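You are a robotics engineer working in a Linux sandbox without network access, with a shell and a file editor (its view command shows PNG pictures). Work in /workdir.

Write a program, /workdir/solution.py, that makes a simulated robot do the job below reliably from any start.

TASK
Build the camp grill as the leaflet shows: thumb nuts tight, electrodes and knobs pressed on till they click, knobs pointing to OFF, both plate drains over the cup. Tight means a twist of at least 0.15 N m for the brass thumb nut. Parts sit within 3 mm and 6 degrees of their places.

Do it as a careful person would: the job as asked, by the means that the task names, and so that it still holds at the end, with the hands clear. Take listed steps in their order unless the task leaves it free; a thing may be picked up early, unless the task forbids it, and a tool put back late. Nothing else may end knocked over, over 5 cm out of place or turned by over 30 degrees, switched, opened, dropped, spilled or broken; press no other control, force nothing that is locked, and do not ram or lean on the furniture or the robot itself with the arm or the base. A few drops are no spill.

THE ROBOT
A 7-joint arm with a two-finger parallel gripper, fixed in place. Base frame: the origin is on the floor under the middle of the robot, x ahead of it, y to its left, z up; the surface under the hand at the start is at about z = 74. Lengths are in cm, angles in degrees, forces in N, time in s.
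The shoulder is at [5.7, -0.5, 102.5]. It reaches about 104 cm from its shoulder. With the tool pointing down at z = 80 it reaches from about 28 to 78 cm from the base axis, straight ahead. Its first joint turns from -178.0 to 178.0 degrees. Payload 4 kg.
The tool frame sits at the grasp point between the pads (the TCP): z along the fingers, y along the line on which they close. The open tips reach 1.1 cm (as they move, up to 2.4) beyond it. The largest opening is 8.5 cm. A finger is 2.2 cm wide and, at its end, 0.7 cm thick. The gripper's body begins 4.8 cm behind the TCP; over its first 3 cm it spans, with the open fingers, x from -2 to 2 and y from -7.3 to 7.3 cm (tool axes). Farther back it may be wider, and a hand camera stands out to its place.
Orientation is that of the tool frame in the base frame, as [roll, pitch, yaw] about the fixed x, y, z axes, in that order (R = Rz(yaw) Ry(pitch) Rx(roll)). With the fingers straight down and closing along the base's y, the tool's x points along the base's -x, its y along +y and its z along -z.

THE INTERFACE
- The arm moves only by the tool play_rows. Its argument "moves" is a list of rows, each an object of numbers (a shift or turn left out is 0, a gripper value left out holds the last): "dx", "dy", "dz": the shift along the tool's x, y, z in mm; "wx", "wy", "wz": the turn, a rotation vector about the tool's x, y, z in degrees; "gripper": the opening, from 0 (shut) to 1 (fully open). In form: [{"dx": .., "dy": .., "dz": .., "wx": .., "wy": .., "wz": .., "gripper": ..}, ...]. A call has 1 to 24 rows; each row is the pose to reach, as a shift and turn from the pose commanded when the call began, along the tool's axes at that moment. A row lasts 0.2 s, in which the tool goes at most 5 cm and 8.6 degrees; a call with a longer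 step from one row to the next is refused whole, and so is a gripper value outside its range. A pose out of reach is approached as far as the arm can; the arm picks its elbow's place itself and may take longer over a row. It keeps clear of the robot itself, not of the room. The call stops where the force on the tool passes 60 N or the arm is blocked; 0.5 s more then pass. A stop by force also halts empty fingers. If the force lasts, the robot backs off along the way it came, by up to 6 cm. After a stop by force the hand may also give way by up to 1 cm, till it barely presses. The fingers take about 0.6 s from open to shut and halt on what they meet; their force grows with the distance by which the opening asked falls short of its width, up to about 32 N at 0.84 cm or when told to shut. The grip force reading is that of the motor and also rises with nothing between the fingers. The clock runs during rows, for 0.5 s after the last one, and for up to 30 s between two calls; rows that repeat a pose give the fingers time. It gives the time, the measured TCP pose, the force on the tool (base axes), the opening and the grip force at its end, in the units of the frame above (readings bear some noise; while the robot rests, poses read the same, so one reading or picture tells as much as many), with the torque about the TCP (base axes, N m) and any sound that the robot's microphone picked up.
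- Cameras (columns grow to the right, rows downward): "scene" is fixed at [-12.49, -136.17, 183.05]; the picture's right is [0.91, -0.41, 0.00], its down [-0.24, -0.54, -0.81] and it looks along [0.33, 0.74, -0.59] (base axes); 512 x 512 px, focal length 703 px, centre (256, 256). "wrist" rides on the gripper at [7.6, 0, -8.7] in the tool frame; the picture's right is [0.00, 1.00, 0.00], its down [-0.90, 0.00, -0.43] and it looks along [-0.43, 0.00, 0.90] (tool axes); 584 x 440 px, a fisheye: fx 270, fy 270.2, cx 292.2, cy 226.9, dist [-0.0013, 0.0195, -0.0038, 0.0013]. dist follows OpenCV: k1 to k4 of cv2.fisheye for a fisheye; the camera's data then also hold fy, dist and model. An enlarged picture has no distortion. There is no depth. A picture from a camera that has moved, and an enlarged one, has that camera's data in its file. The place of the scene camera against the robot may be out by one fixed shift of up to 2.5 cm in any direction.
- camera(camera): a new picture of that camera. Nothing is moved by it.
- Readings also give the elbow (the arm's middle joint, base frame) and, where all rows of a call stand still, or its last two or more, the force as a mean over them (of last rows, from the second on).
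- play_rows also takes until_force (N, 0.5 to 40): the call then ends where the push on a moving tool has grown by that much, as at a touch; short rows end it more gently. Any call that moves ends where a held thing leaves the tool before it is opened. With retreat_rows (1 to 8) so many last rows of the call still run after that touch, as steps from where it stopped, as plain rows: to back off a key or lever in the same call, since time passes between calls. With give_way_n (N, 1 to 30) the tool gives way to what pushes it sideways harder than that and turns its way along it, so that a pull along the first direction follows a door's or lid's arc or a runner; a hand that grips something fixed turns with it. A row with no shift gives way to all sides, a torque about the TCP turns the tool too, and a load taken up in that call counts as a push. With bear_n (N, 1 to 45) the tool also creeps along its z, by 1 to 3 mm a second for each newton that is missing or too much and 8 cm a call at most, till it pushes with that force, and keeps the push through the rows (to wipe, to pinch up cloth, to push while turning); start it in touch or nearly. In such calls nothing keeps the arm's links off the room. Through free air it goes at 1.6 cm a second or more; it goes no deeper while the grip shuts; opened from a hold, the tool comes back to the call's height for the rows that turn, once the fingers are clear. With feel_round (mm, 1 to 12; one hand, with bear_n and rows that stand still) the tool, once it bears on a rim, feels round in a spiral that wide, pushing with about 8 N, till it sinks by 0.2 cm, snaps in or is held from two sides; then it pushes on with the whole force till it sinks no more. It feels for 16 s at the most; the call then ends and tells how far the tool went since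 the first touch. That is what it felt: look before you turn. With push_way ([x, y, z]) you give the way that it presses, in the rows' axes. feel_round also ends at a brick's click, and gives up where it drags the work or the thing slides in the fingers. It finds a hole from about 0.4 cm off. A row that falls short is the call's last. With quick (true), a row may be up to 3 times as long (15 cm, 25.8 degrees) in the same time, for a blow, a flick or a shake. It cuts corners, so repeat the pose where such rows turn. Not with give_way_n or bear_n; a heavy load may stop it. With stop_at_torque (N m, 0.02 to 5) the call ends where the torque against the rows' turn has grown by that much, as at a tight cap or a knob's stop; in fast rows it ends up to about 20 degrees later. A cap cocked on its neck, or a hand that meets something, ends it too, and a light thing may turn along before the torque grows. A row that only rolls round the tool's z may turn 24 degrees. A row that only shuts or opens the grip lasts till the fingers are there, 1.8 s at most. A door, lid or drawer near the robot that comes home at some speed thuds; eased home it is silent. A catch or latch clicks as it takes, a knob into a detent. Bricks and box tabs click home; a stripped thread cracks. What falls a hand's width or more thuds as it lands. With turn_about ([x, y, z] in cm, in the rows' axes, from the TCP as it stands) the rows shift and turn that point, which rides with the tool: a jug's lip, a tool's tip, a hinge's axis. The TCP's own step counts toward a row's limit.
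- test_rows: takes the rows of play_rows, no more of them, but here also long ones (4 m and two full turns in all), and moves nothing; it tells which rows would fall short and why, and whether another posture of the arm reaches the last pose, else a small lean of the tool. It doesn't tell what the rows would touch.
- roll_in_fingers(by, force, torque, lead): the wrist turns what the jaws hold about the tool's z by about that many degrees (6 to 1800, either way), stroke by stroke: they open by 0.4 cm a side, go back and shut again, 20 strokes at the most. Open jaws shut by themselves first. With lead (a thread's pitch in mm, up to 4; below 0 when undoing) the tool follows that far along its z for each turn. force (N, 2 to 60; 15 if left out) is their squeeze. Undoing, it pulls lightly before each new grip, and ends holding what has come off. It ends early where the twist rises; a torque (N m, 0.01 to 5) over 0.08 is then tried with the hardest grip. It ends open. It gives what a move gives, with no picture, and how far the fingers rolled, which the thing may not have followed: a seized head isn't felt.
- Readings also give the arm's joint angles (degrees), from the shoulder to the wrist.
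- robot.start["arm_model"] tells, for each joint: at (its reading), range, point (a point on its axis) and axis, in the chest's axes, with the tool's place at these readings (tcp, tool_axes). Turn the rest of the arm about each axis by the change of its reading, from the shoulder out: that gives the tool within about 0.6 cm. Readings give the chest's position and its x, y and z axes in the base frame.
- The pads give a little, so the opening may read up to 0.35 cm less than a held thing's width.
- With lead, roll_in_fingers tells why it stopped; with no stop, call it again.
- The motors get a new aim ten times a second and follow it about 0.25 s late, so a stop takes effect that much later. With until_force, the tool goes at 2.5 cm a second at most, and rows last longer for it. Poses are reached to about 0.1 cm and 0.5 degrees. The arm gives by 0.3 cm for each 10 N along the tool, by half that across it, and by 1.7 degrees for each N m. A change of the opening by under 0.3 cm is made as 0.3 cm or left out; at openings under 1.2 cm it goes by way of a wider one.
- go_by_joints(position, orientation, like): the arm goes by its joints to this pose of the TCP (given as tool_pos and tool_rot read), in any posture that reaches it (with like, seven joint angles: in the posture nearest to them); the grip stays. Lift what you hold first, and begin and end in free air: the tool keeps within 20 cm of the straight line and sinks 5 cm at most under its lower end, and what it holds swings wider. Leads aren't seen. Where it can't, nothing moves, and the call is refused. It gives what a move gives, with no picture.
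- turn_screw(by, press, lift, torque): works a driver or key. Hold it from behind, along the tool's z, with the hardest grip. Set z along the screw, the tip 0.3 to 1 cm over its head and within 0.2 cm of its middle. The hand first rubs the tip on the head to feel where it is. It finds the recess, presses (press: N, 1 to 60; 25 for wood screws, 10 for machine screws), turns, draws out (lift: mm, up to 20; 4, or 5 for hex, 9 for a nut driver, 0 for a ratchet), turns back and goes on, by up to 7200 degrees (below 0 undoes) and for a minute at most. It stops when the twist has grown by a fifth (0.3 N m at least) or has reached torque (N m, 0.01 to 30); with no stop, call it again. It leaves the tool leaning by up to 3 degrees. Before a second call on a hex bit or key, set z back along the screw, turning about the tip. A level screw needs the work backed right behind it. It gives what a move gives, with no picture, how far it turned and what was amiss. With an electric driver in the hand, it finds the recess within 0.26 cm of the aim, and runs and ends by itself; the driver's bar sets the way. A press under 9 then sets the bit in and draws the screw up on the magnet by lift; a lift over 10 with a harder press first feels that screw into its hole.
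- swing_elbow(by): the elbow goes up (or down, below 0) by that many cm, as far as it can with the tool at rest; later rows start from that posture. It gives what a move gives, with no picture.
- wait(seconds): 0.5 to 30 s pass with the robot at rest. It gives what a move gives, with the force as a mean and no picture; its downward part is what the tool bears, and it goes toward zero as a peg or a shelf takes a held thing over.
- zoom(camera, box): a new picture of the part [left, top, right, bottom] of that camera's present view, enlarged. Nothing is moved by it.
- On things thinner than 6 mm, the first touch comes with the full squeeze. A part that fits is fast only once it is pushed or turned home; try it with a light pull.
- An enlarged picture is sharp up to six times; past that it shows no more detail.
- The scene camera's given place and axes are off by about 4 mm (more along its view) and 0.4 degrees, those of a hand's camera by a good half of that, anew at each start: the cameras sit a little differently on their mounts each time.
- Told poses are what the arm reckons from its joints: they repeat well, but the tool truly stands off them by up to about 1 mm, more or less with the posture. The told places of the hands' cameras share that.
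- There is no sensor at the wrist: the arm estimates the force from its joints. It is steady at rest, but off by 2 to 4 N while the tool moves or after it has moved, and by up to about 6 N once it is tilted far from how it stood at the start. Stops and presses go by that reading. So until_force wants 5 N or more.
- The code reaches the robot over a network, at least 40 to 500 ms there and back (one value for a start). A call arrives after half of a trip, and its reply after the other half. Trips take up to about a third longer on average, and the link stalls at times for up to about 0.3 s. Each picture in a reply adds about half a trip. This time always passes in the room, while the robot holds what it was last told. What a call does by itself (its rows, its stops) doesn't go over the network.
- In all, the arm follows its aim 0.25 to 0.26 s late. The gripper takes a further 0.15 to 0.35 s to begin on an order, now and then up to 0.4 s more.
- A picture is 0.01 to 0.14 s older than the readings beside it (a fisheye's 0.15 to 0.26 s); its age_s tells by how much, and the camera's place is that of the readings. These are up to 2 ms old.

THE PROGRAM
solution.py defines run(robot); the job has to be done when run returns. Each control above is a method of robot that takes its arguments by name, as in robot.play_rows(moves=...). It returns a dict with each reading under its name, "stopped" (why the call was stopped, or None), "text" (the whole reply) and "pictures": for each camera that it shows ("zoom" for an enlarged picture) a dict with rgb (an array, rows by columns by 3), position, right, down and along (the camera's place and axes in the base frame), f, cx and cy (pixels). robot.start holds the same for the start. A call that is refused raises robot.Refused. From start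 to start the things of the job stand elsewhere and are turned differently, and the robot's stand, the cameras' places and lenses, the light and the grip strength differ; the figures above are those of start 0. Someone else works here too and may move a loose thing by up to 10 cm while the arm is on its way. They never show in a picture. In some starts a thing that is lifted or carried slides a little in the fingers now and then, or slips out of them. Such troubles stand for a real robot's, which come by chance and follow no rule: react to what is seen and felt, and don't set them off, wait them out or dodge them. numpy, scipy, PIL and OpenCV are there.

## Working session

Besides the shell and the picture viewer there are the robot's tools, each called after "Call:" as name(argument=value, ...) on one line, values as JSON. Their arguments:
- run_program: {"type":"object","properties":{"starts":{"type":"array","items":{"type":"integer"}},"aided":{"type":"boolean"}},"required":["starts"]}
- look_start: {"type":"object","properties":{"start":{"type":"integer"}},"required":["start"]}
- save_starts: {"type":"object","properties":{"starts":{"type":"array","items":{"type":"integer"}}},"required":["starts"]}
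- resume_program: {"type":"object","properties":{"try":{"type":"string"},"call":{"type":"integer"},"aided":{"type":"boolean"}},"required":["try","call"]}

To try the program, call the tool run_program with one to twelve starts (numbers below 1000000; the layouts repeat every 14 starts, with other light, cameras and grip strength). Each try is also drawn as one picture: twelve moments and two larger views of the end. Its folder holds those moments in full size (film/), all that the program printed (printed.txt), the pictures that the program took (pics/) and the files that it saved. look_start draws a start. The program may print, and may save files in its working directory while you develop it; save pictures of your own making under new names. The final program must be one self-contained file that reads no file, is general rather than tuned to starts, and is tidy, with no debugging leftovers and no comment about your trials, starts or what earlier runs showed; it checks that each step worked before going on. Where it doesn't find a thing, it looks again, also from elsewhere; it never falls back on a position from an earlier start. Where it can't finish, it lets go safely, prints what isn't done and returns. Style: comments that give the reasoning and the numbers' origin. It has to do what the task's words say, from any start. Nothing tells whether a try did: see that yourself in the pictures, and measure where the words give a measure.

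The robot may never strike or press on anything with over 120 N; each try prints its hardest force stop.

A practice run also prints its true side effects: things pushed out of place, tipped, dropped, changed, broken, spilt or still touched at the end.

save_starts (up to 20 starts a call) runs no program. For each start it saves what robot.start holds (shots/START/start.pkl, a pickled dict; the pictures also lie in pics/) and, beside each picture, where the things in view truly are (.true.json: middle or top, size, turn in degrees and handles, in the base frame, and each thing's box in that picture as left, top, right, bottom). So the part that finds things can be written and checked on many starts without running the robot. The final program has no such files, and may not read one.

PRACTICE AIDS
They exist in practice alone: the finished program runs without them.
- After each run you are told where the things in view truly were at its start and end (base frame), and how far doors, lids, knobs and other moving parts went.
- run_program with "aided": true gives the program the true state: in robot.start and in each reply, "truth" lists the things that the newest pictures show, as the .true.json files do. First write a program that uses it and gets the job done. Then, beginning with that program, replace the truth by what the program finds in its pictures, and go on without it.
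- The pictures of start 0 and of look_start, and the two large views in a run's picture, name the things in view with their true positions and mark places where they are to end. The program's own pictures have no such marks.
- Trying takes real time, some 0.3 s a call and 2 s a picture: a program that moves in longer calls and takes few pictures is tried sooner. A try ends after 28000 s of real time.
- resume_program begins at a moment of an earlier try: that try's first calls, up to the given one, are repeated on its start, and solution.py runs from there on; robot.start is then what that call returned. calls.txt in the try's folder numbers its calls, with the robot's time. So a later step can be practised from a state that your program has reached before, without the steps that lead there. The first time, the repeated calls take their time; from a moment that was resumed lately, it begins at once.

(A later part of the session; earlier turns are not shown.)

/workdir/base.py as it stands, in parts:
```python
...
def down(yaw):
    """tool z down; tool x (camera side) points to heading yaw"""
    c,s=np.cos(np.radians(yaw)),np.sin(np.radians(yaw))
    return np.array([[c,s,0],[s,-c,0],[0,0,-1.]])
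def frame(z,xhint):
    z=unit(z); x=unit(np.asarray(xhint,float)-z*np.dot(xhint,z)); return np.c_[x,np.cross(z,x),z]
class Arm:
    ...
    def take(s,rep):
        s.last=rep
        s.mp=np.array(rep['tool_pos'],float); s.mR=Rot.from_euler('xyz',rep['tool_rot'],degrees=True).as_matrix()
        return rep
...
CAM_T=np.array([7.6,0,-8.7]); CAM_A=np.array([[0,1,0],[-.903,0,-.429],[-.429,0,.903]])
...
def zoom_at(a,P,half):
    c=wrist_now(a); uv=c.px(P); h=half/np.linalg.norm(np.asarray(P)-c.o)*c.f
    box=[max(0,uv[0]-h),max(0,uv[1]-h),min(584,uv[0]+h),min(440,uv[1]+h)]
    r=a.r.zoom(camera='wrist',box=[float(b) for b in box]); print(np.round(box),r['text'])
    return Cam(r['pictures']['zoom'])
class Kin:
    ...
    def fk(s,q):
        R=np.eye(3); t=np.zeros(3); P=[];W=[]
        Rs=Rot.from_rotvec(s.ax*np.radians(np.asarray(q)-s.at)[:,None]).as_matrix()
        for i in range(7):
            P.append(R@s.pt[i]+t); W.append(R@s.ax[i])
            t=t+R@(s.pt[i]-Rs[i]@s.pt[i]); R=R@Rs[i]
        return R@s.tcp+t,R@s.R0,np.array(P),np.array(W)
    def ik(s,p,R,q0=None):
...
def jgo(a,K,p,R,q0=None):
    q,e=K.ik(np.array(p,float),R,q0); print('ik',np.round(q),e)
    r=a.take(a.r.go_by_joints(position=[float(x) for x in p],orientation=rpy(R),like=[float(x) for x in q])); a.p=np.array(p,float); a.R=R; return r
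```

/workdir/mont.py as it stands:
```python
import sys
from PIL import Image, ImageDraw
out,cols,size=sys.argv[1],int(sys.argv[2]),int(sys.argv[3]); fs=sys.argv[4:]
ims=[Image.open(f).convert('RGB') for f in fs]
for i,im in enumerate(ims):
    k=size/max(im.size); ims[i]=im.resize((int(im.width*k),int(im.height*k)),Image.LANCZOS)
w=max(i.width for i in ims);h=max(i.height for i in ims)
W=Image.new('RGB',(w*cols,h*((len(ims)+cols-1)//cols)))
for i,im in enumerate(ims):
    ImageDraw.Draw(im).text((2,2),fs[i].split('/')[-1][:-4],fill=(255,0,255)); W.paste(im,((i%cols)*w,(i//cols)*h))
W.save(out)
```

View /workdir/pics/leaf1.png

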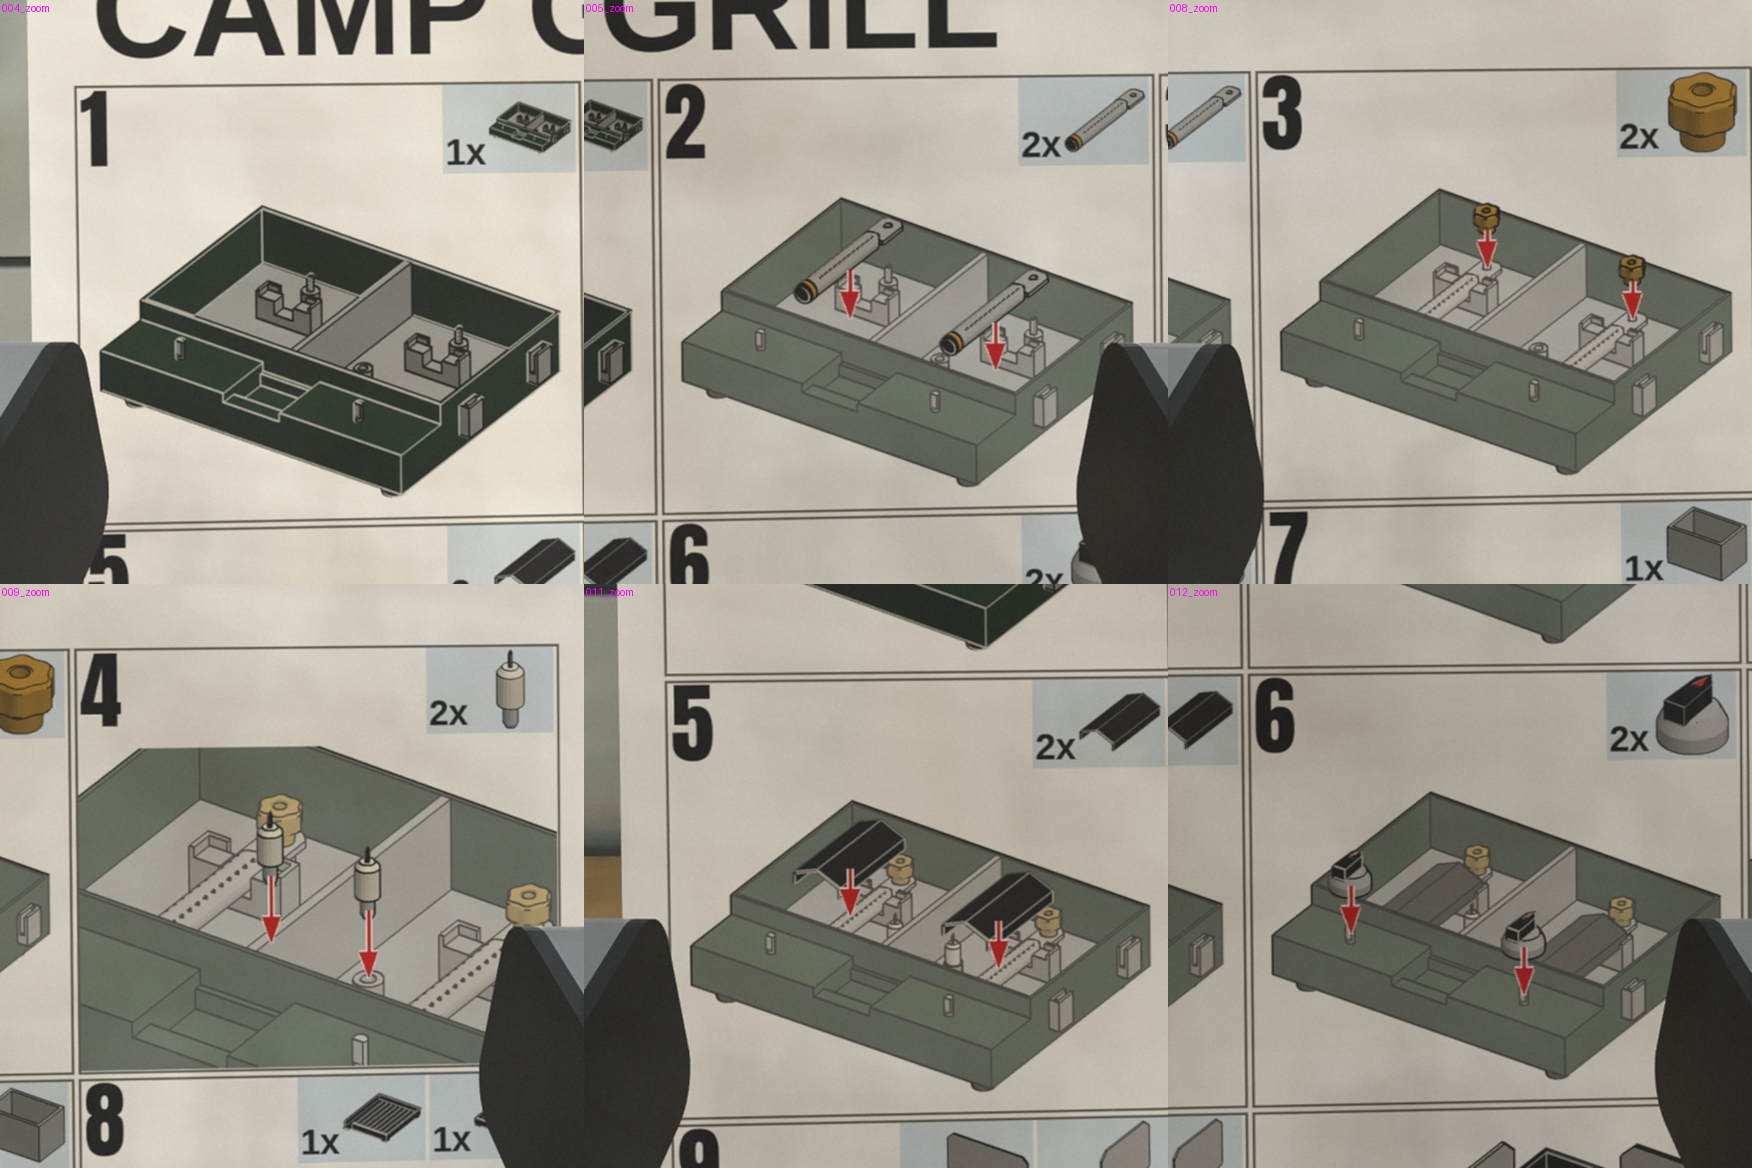

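View /workdir/pics/leaf2.png

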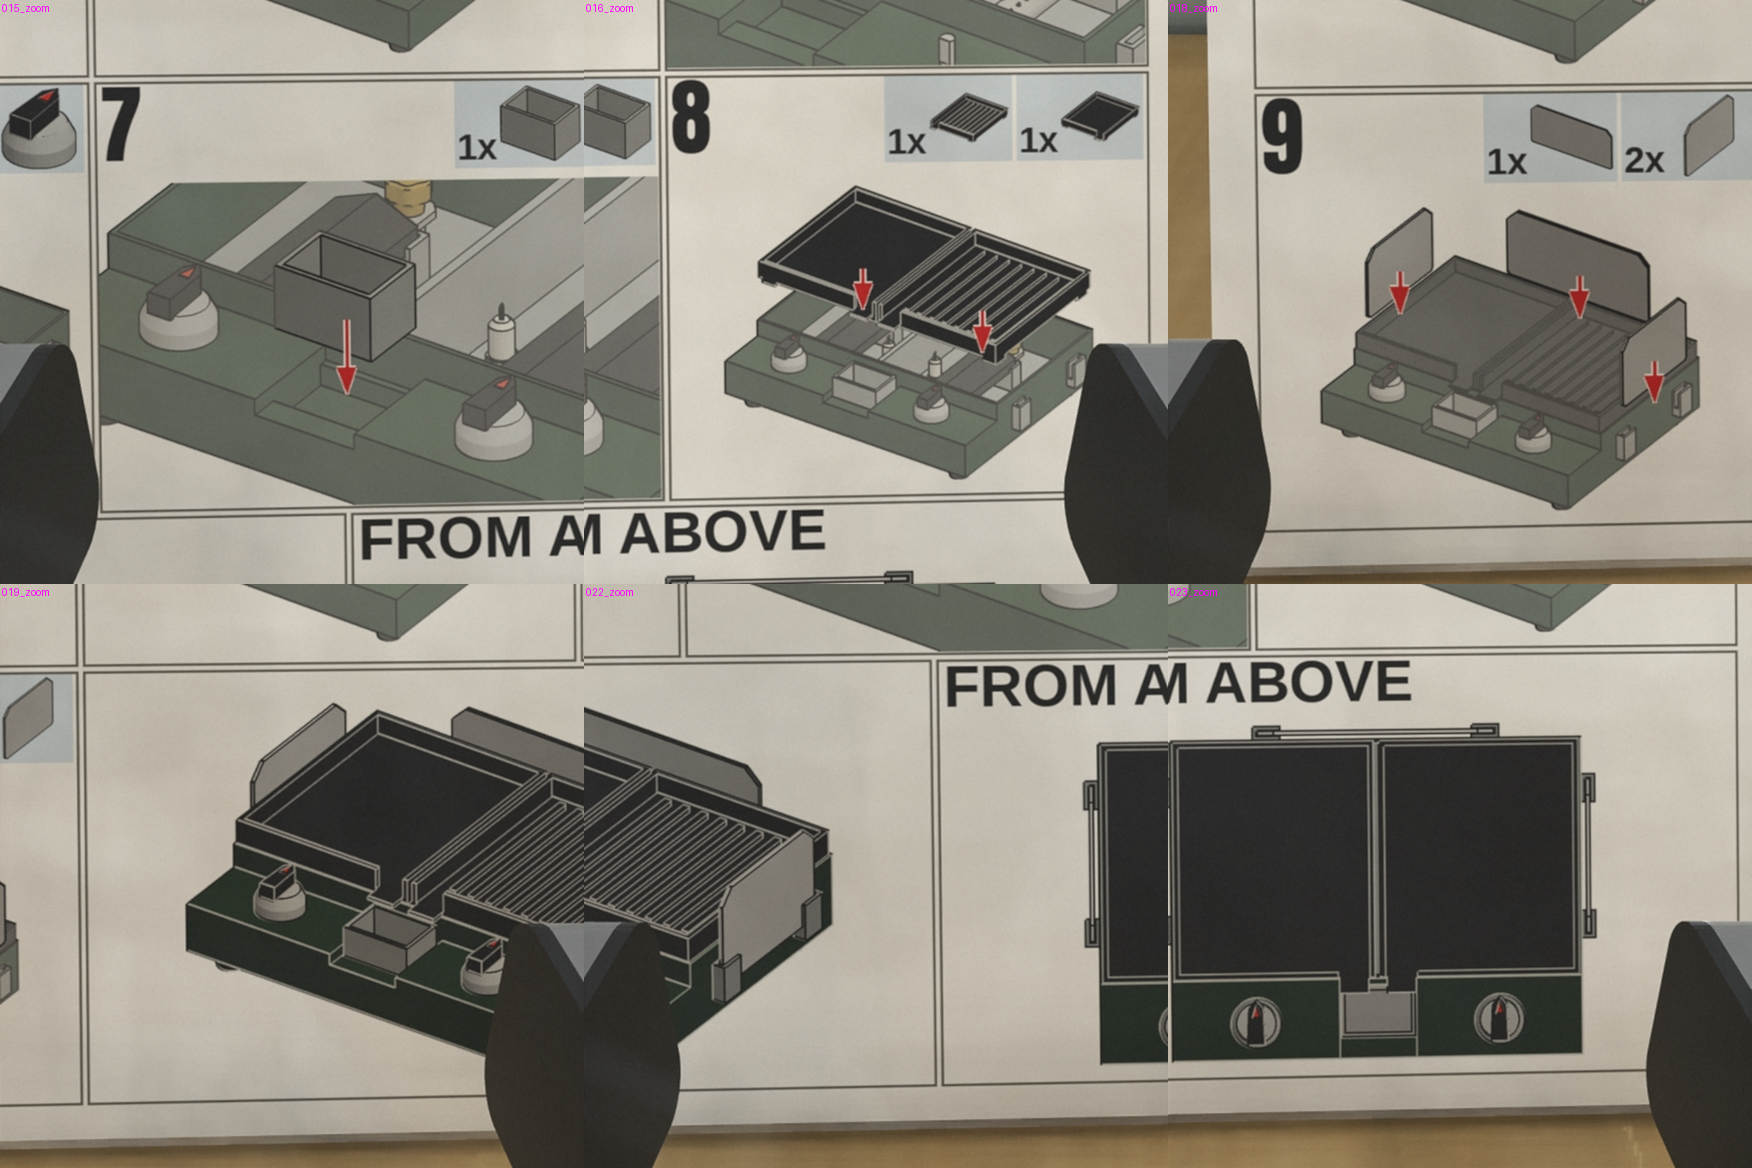

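```bash
cd /workdir
cat > probe3.py <<'EOF'
def view(a,K,P,az,el,d,half,lean=None):
    # camera at azimuth az / elevation el from P
    P=np.array(P,float)
    n=np.array([np.cos(np.radians(el))*np.cos(np.radians(az)),np.cos(np.radians(el))*np.sin(np.radians(az)),np.sin(np.radians(el))])
    C=P+n*d
    best=None
    for h in range(-150,151,30):
      for t in (0,15,30,45):
        for ta in ([0] if t==0 else range(0,360,45)):
          z=[np.sin(np.radians(t))*np.cos(np.radians(ta)),np.sin(np.radians(t))*np.sin(np.radians(ta)),-np.cos(np.radians(t))]
          R=frame(z,[np.cos(np.radians(h)),np.sin(np.radians(h)),0])
          q=CAM_A@(R.T@-n)
          ang=np.degrees(np.arctan2(half,d))
          if q[2]<0.3: continue
          ax,ay=np.degrees(np.arctan2(q[0],q[2])),np.degrees(np.arctan2(q[1],q[2]))
          if abs(ax)+ang>42 or ay+ang>8 or ay-ang<-42: continue
          p=C-R@CAM_T
          cost=t*0.5+abs(h)*0.1+abs(ax)*.5+abs(ay+8)*.3+max(0,87-p[2])*10
          if best is None or cost<best[0]:
              qq,e=K.ik(p,R)
              if e<0.05 and K.fk(qq)[2][5][2]>93: best=(cost,p,R)
    if best is None: print('no view',P,az,el); return
    _,p,R=best
    if p[2]<84: print('low',p); return
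    try: jgo(a,K,p,R)
    except a.r.Refused as e: print('refused',e); return
    a.take(a.r.wait(seconds=0.5))
    return True
def B(x,y,z):
    c,s=np.cos(np.radians(-87)),np.sin(np.radians(-87))
    return np.array([48.1+c*x-s*y,9.2+s*x+c*y,74+z])
def run(robot):
    a=Arm(robot); K=Kin(robot.start)
    jgo(a,K,[45,9,108],down(0))
    for az,el in ((0,90),(183,55),(3,55),(93,55),(-87,55),(140,50),(-40,50)):
        if view(a,K,B(0,0,3),az,el,36,8):
            robot.camera(camera='wrist')
            for x in (-8.5,8.5):
                for y in (-6,6): zoom_at(a,B(x,y,3),9.5)
EOF
cat base.py probe3.py > solution.py
```

```text
(no output)
```

Call:
run_program(starts=[2])

```text
start 2: the program ran to its end; ended at 65 s after 50 calls; force stops 0; side effects: none; picture: runs/006_start2/film.png
truly, at the start (base frame, cm): green fire box middle [48.1, 9.2, 77.7], turned -87.0 degrees; burner tube middle [32.4, 37.8, 75.5], turned 172.0 degrees; heat tent middle [33.8, -17.6, 75.1], turned -120.0 degrees; flat cooking plate middle [53.7, 36.7, 75.3], turned -93.0 degrees; burner tube middle [37.4, 37.1, 75.5], turned 172.0 degrees; heat tent middle [36.6, -30.8, 75.1], turned -179.0 degrees; ribbed cooking plate middle [52.7, -20.1, 75.3], turned -94.0 degrees; side wind guard middle [47.5, 57.6, 78.6], turned 25.0 degrees; side wind guard middle [49.0, 54.5, 78.6], turned 25.0 degrees; back wind guard middle [50.5, 51.3, 78.6], turned 25.0 degrees; drip cup middle [34.0, 62.1, 75.8], turned 105.0 degrees; brass thumb nut middle [74.5, -16.5, 75.0], turned -91.0 degrees; spark electrode middle [77.7, -11.1, 74.6], turned 10.0 degrees; grey gas knob middle [56.5, -35.8, 75.4], turned -132.0 degrees; brass thumb nut middle [66.0, -38.3, 75.0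], turned -32.0 degrees; spark electrode middle [29.4, -33.1, 74.6], turned 81.0 degrees
truly, at the end (base frame, cm): green fire box middle [48.1, 9.2, 77.7], turned -87.0 degrees; burner tube middle [32.4, 37.8, 75.5], turned 172.0 degrees; heat tent middle [33.8, -17.6, 75.1], turned -120.0 degrees; flat cooking plate middle [53.7, 36.7, 75.3], turned -93.0 degrees; burner tube middle [37.4, 37.1, 75.5], turned 172.0 degrees; heat tent middle [36.6, -30.8, 75.1], turned -179.0 degrees; ribbed cooking plate middle [52.7, -20.1, 75.3], turned -94.0 degrees; side wind guard middle [47.5, 57.6, 78.6], turned 25.0 degrees; side wind guard middle [49.0, 54.5, 78.6], turned 25.0 degrees; back wind guard middle [50.5, 51.3, 78.6], turned 25.0 degrees; drip cup middle [34.0, 62.1, 75.8], turned 105.0 degrees; brass thumb nut middle [74.5, -16.5, 75.0], turned -91.0 degrees; spark electrode middle [77.7, -11.1, 74.6], turned 10.0 degrees; grey gas knob middle [56.5, -35.8, 75.4], turned -132.0 degrees; brass thumb nut middle [66.0, -38.3, 75.0], turned -32.0 degrees; spark electrode middle [29.4, -33.1, 74.6], turned 81.0 degrees
ik [ 13.  12.  -0.  86.   0.  81. -13.] 0.0003452871682337236
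ik [ 14.   8.  -1.  99.   0.  73. -15.] 0.0007756851418369196
[164.  88. 301. 224.] 3.55 times; it has an f, cx and cy of its own
[156.   0. 293. 137.] 2.42 times; it has an f, cx and cy of its own
[289.  82. 426. 219.] 3.47 times; it has an f, cx and cy of its own
[288.   0. 425. 130.] 2.51 times; it has an f, cx and cy of its own
ik [  29.    3.   -1.  117.    0.   60. -150.] 6.716241183354218e-05
[156. 160. 306. 311.] 3.44 times; it has an f, cx and cy of its own
[106. 212. 232. 338.] 3.31 times; it has an f, cx and cy of its own
[ 73.  50. 224. 200.] 2.11 times; it has an f, cx and cy of its own
[ 31. 119. 158. 246.] 2.20 times; it has an f, cx and cy of its own
ik [  9.  47.   0.  46.  -3. 102. -10.] 0.01099138054735516
[181. 174. 308. 300.] 4.28 times; it has an f, cx and cy of its own
[154.  89. 305. 240.] 3.22 times; it has an f, cx and cy of its own
[295. 169. 422. 295.] 4.16 times; it has an f, cx and cy of its own
[292.  84. 443. 235.] 3.10 times; it has an f, cx and cy of its own
ik [37. 28.  4. 80. 11. 81. 54.] 5.9878919807859624e-05
[168.  66. 326. 224.] 2.98 times; it has an f, cx and cy of its own
[270.  61. 428. 219.] 2.88 times; it has an f, cx and cy of its own
[202. 187. 325. 309.] 4.48 times; it has an f, cx and cy of its own
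[280. 183. 403. 306.] 4.38 times; it has an f, cx and cy of its own
ik [-19.  17.  -5.  98. -14.  70. -39.] 0.0005726647253475394
[205. 190. 328. 312.] 4.49 times; it has an f, cx and cy of its own
[135. 156. 258. 279.] 3.98 times; it has an f, cx and cy of its own
[244.  85. 402. 242.] 3.19 times; it has an f, cx and cy of its own
[154.  39. 312. 197.] 2.65 times; it has an f, cx and cy of its own
ik [ 46.   3.   0. 120.  18.  59.  34.] 0.0007652507094448823
[263.  36. 431. 204.] 2.50 times; it has an f, cx and cy of its own
[364.  49. 504. 189.] 2.31 times; it has an f, cx and cy of its own
[274. 174. 408. 308.] 3.99 times; it has an f, cx and cy of its own
[354. 168. 472. 287.] 3.81 times; it has an f, cx and cy of its own
ik [-11.  40.  -2.  64.  -8.  89.  12.] 0.00024492000011695785
[120. 175. 239. 294.] 3.90 times; it has an f, cx and cy of its own
[ 90.  96. 224. 230.] 2.83 times; it has an f, cx and cy of its own
[216. 174. 356. 314.] 3.92 times; it has an f, cx and cy of its own
[195.  76. 363. 244.] 2.99 times; it has an f, cx and cy of its own
```

```bash
cd /workdir && Z=($(ls runs/006_start2/pics/*zoom.png)); echo ${Z[@]##*/}; python3 mont.py pics/m1.png 3 584 ${Z[0]} ${Z[1]} ${Z[4]} ${Z[5]} ${Z[8]} ${Z[9]};  python3 mont.py pics/m2.png 3 584 ${Z[12]} ${Z[13]} ${Z[18]} ${Z[19]} ${Z[26]} ${Z[27]}
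```

```text
006_zoom.png 007_zoom.png 008_zoom.png 009_zoom.png 014_zoom.png 015_zoom.png 016_zoom.png 017_zoom.png 022_zoom.png 023_zoom.png 024_zoom.png 025_zoom.png 030_zoom.png 031_zoom.png 032_zoom.png 033_zoom.png 038_zoom.png 039_zoom.png 040_zoom.png 041_zoom.png 046_zoom.png 047_zoom.png 048_zoom.png 049_zoom.png 054_zoom.png 055_zoom.png 056_zoom.png 057_zoom.png
```

View /workdir/pics/m1.png

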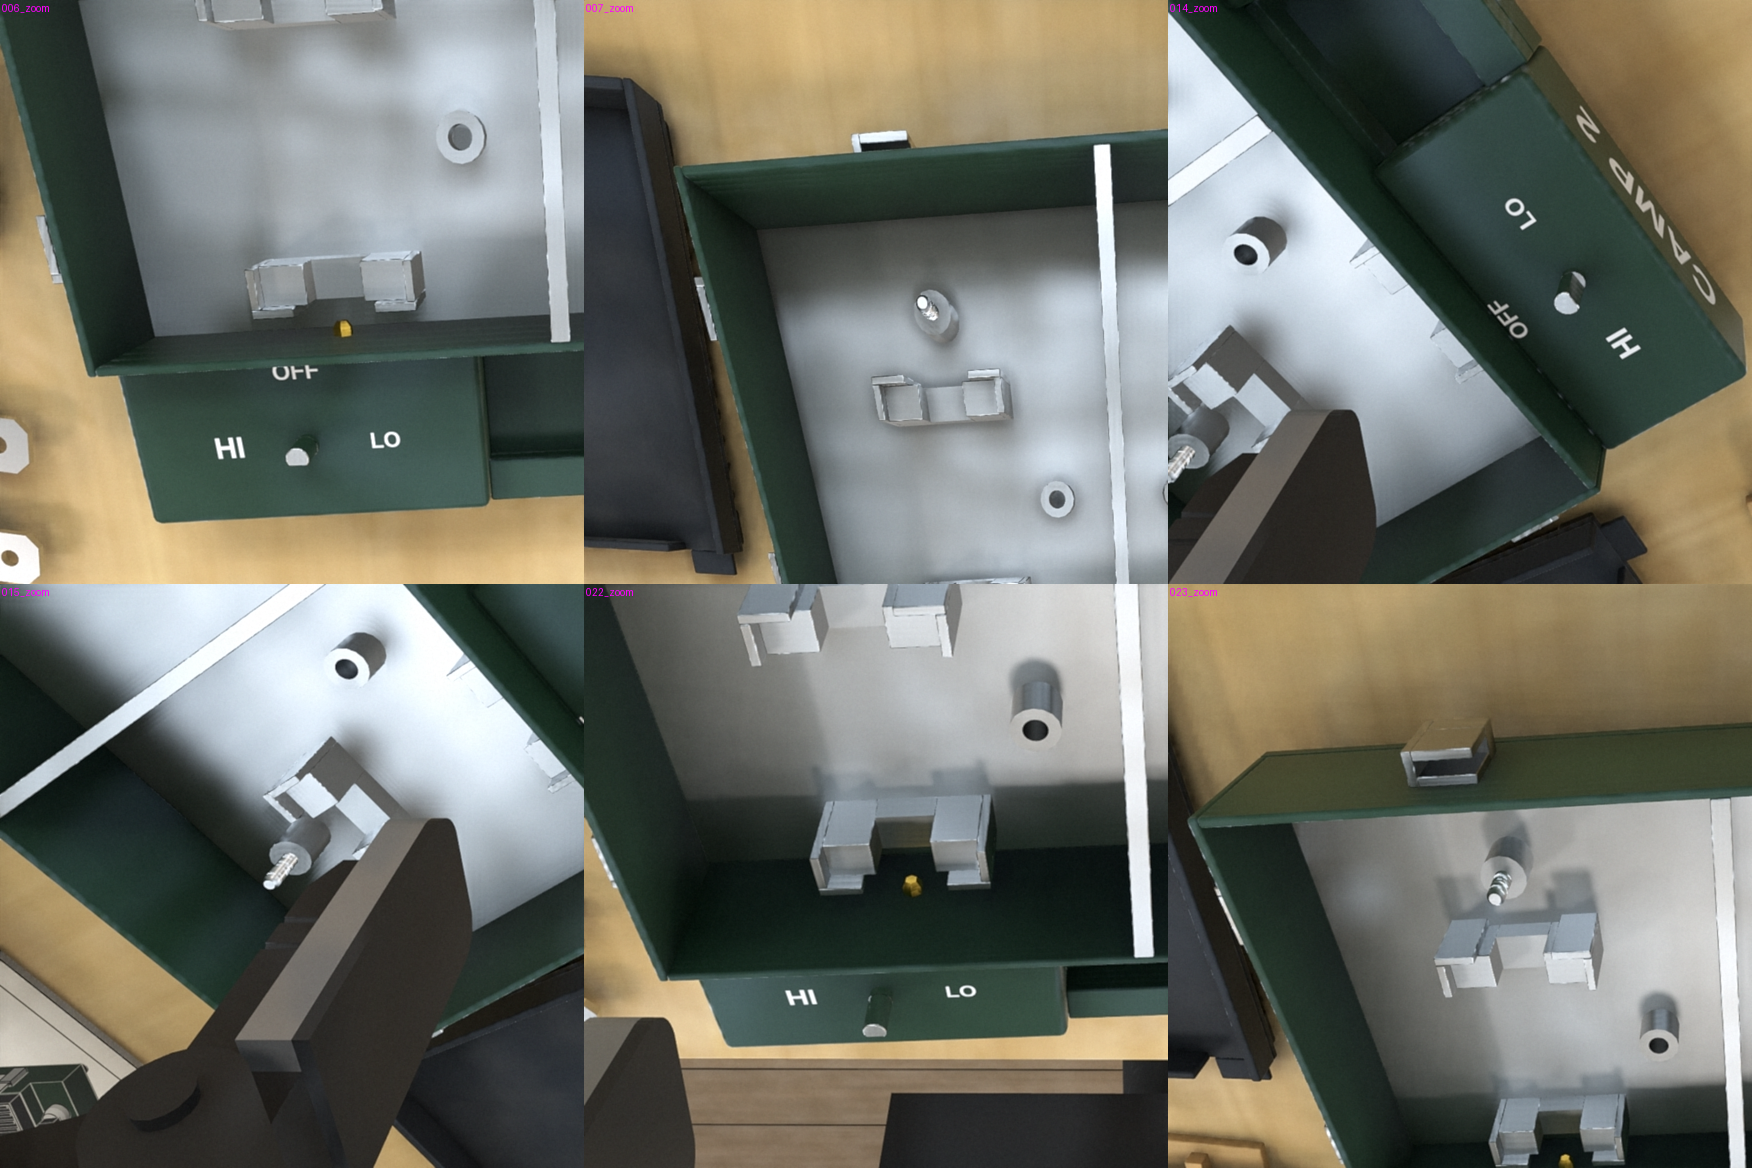

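View /workdir/pics/m2.png

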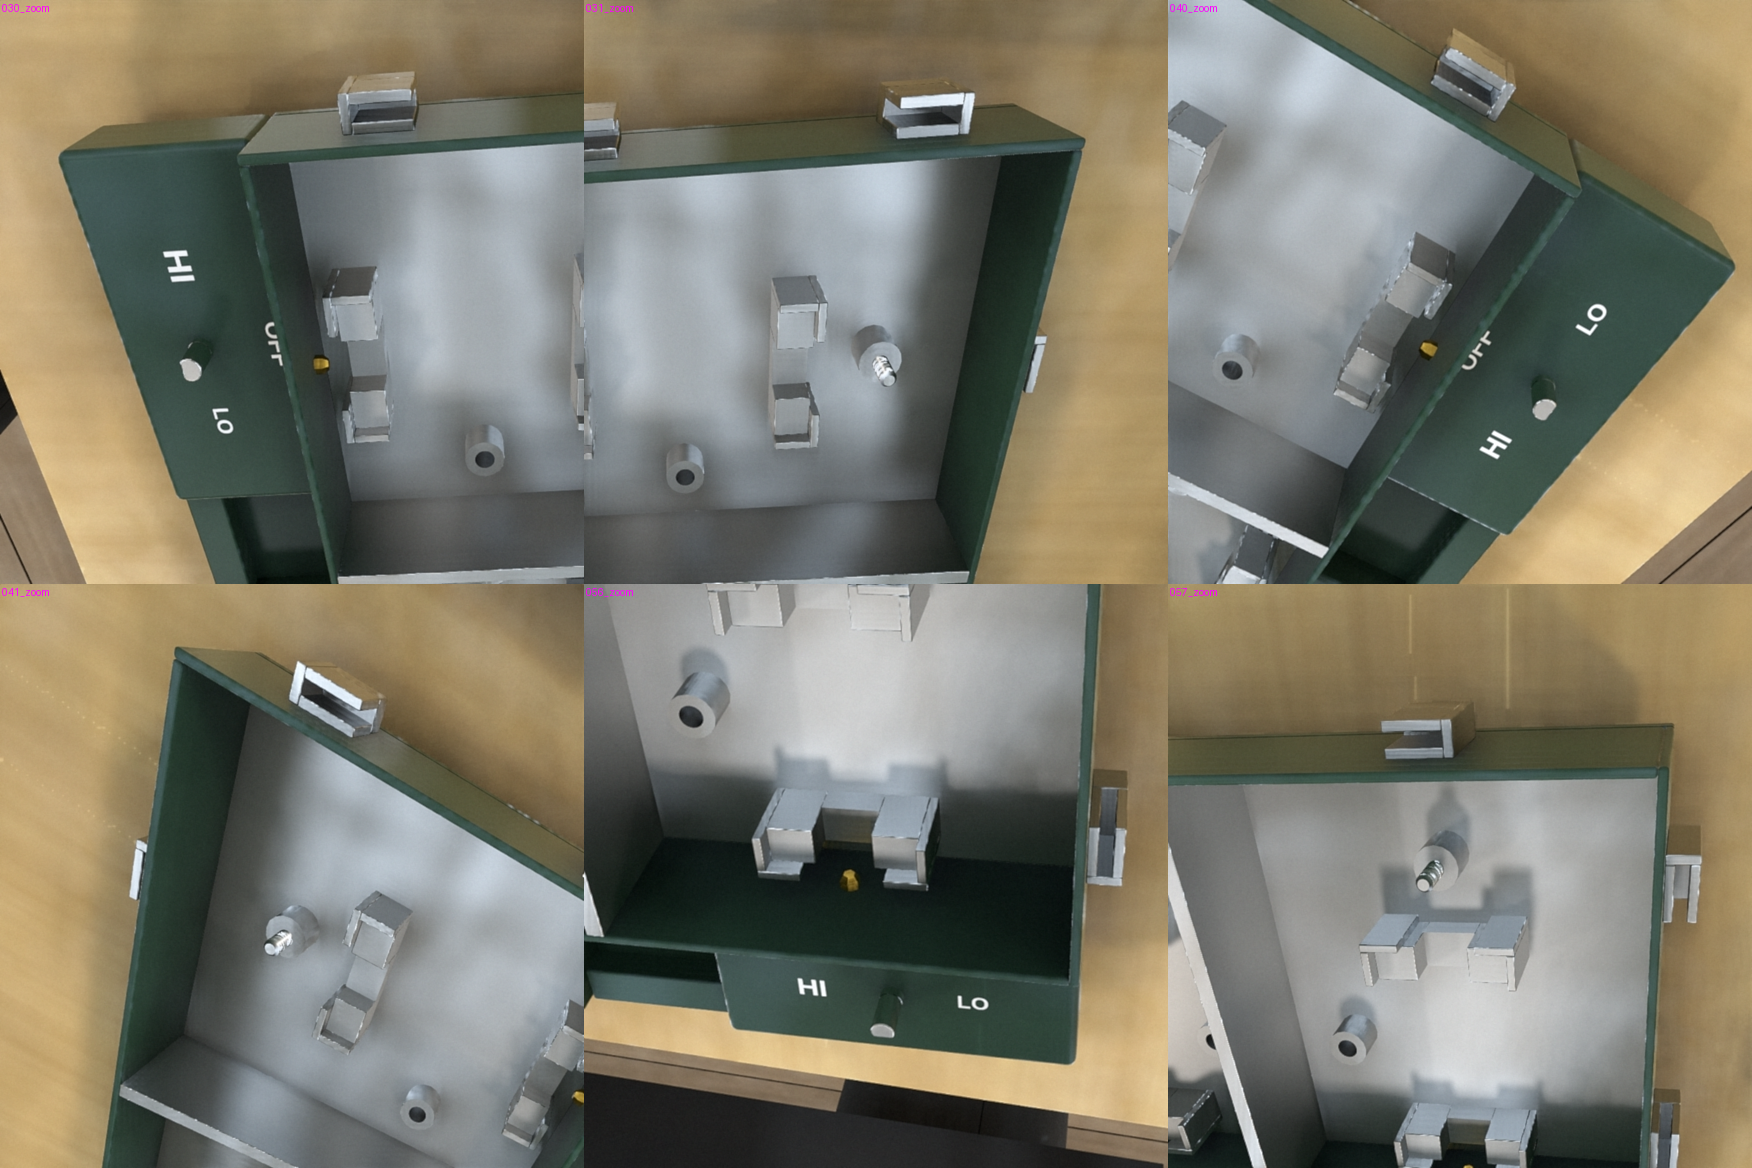

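```bash
cd /workdir && python3 - <<'EOF'
s=open('probe3.py').read()
s=s[:s.index('def run(robot)')]
open('view.py','w').write(s)
EOF
cat > probe4.py <<'EOF'
def run(robot):
    a=Arm(robot); K=Kin(robot.start)
    jgo(a,K,[45,9,108],down(0))
    groups=[
     ([35,37.5,75.5],26,8,[([35,37.5,75.5],8.5),([34,42,75.5],4.5),([35.5,33,75.5],4.5)]),
     ([53.7,36.7,75.3],34,12,[([53.7,36.7,75.3],13),([45,31,75.3],6)]),
     ([49,54.5,78],32,11,[([49,54.5,78],11)]),
     ([34,62.1,75.8],26,5,[([34,62.1,75.8],4.5)]),
     ([52.7,-20.1,75.3],34,12,[([52.7,-20.1,75.3],13),([44,-13,75.3],6)]),
     ([33,-31,75.1],26,7,[([36.6,-30.8,75.1],6.5),([29.4,-33.1,74.6],3)]),
     ([60,-37,75.1],26,7,[([56.5,-35.8,75.4],3.5),([66,-38.3,75],3)]),
    ]
    for P,d,half,zs in groups:
        jgo(a,K,[P[0]*.8,P[1]*.8,105],down(np.degrees(np.arctan2(P[1],P[0]))))
        for az,el in ((0,90),(180,45),(90,45),(-90,45),(0,55)):
            if view(a,K,P,az,el,d,half):
                for Q,h in zs: zoom_at(a,Q,h); print('PIC',P,az,el,Q)
EOF
cat base.py view.py probe4.py | sed 's/; print(np.round(box),r\[.text.\])//; s/; print(.ik.,np.round(q),e)//' > solution.py
```

```text
(no output)
```

Call:
run_program(starts=[2])

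```text
start 2: the program ran to its end; ended at 260 s after 114 calls; force stops 0; side effects: none; picture: runs/007_start2/film.png
truly, at the start (base frame, cm): green fire box middle [48.1, 9.2, 77.7], turned -87.0 degrees; burner tube middle [32.4, 37.8, 75.5], turned 172.0 degrees; heat tent middle [33.8, -17.6, 75.1], turned -120.0 degrees; flat cooking plate middle [53.7, 36.7, 75.3], turned -93.0 degrees; burner tube middle [37.4, 37.1, 75.5], turned 172.0 degrees; heat tent middle [36.6, -30.8, 75.1], turned -179.0 degrees; ribbed cooking plate middle [52.7, -20.1, 75.3], turned -94.0 degrees; side wind guard middle [47.5, 57.6, 78.6], turned 25.0 degrees; side wind guard middle [49.0, 54.5, 78.6], turned 25.0 degrees; back wind guard middle [50.5, 51.3, 78.6], turned 25.0 degrees; drip cup middle [34.0, 62.1, 75.8], turned 105.0 degrees; brass thumb nut middle [74.5, -16.5, 75.0], turned -91.0 degrees; spark electrode middle [77.7, -11.1, 74.6], turned 10.0 degrees; grey gas knob middle [56.5, -35.8, 75.4], turned -132.0 degrees; brass thumb nut middle [66.0, -38.3, 75.0], turned -32.0 degrees; spark electrode middle [29.4, -33.1, 74.6], turned 81.0 degrees
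truly, at the end (base frame, cm): green fire box middle [48.1, 9.2, 77.7], turned -87.0 degrees; burner tube middle [32.4, 37.8, 75.5], turned 172.0 degrees; heat tent middle [33.8, -17.6, 75.1], turned -120.0 degrees; flat cooking plate middle [53.7, 36.7, 75.3], turned -93.0 degrees; burner tube middle [37.4, 37.1, 75.5], turned 172.0 degrees; heat tent middle [36.6, -30.8, 75.1], turned -179.0 degrees; ribbed cooking plate middle [52.7, -20.1, 75.3], turned -94.0 degrees; side wind guard middle [47.5, 57.6, 78.6], turned 25.0 degrees; side wind guard middle [49.0, 54.5, 78.6], turned 25.0 degrees; back wind guard middle [50.5, 51.3, 78.6], turned 25.0 degrees; drip cup middle [34.0, 62.1, 75.8], turned 105.0 degrees; brass thumb nut middle [74.5, -16.5, 75.0], turned -91.0 degrees; spark electrode middle [77.7, -11.1, 74.6], turned 10.0 degrees; grey gas knob middle [56.5, -35.8, 75.4], turned -132.0 degrees; brass thumb nut middle [66.0, -38.3, 75.0], turned -32.0 degrees; spark electrode middle [29.4, -33.1, 74.6], turned 81.0 degrees
35, 37.5, 75.5] 0 90 [35.5, 33, 75.5]
PIC [35, 37.5, 75.5] 180 45 [35, 37.5, 75.5]
PIC [35, 37.5, 75.5] 180 45 [34, 42, 75.5]
PIC [35, 37.5, 75.5] 180 45 [35.5, 33, 75.5]
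PIC [35, 37.5, 75.5] 90 45 [35, 37.5, 75.5]
PIC [35, 37.5, 75.5] 90 45 [34, 42, 75.5]
PIC [35, 37.5, 75.5] 90 45 [35.5, 33, 75.5]
PIC [35, 37.5, 75.5] -90 45 [35, 37.5, 75.5]
PIC [35, 37.5, 75.5] -90 45 [34, 42, 75.5]
PIC [35, 37.5, 75.5] -90 45 [35.5, 33, 75.5]
PIC [35, 37.5, 75.5] 0 55 [35, 37.5, 75.5]
PIC [35, 37.5, 75.5] 0 55 [34, 42, 75.5]
PIC [35, 37.5, 75.5] 0 55 [35.5, 33, 75.5]
PIC [53.7, 36.7, 75.3] 0 90 [53.7, 36.7, 75.3]
PIC [53.7, 36.7, 75.3] 0 90 [45, 31, 75.3]
PIC [53.7, 36.7, 75.3] 180 45 [53.7, 36.7, 75.3]
PIC [53.7, 36.7, 75.3] 180 45 [45, 31, 75.3]
no view [53.7 36.7 75.3] 90 45
PIC [53.7, 36.7, 75.3] -90 45 [53.7, 36.7, 75.3]
PIC [53.7, 36.7, 75.3] -90 45 [45, 31, 75.3]
no view [53.7 36.7 75.3] 0 55
PIC [49, 54.5, 78] 0 90 [49, 54.5, 78]
PIC [49, 54.5, 78] 180 45 [49, 54.5, 78]
no view [49.  54.5 78. ] 90 45
PIC [49, 54.5, 78] -90 45 [49, 54.5, 78]
no view [49.  54.5 78. ] 0 55
PIC [34, 62.1, 75.8] 0 90 [34, 62.1, 75.8]
PIC [34, 62.1, 75.8] 180 45 [34, 62.1, 75.8]
no view [34.  62.1 75.8] 90 45
PIC [34, 62.1, 75.8] -90 45 [34, 62.1, 75.8]
PIC [34, 62.1, 75.8] 0 55 [34, 62.1, 75.8]
PIC [52.7, -20.1, 75.3] 0 90 [52.7, -20.1, 75.3]
PIC [52.7, -20.1, 75.3] 0 90 [44, -13, 75.3]
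PIC [52.7, -20.1, 75.3] 180 45 [52.7, -20.1, 75.3]
PIC [52.7, -20.1, 75.3] 180 45 [44, -13, 75.3]
PIC [52.7, -20.1, 75.3] 90 45 [52.7, -20.1, 75.3]
PIC [52.7, -20.1, 75.3] 90 45 [44, -13, 75.3]
PIC [52.7, -20.1, 75.3] -90 45 [52.7, -20.1, 75.3]
PIC [52.7, -20.1, 75.3] -90 45 [44, -13, 75.3]
no view [ 52.7 -20.1  75.3] 0 55
PIC [33, -31, 75.1] 0 90 [36.6, -30.8, 75.1]
PIC [33, -31, 75.1] 0 90 [29.4, -33.1, 74.6]
PIC [33, -31, 75.1] 180 45 [36.6, -30.8, 75.1]
PIC [33, -31, 75.1] 180 45 [29.4, -33.1, 74.6]
PIC [33, -31, 75.1] 90 45 [36.6, -30.8, 75.1]
PIC [33, -31, 75.1] 90 45 [29.4, -33.1, 74.6]
PIC [33, -31, 75.1] -90 45 [36.6, -30.8, 75.1]
PIC [33, -31, 75.1] -90 45 [29.4, -33.1, 74.6]
PIC [33, -31, 75.1] 0 55 [36.6, -30.8, 75.1]
PIC [33, -31, 75.1] 0 55 [29.4, -33.1, 74.6]
PIC [60, -37, 75.1] 0 90 [56.5, -35.8, 75.4]
PIC [60, -37, 75.1] 0 90 [66, -38.3, 75]
PIC [60, -37, 75.1] 180 45 [56.5, -35.8, 75.4]
PIC [60, -37, 75.1] 180 45 [66, -38.3, 75]
PIC [60, -37, 75.1] 90 45 [56.5, -35.8, 75.4]
PIC [60, -37, 75.1] 90 45 [66, -38.3, 75]
no view [ 60.  -37.   75.1] -90 45
no view [ 60.  -37.   75.1] 0 55
```

```bash
cd /workdir; Z=($(ls runs/007_start2/pics/*zoom.png)); echo ${#Z[@]}; pk(){ for i in $@; do echo ${Z[$i]}; done; }; python3 mont.py pics/m1.png 3 584 $(pk 0 3 4 5 7 11);  python3 mont.py pics/m2.png 3 584 $(pk 15 17 18 28 30 33); python3 mont.py pics/m3.png 3 584 $(pk 21 22 23 24 25 26); python3 mont.py pics/m4.png 4 440 $(pk 36 38 40 44 37 39 41 43 46 48 47 49)
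```

```text
52
```

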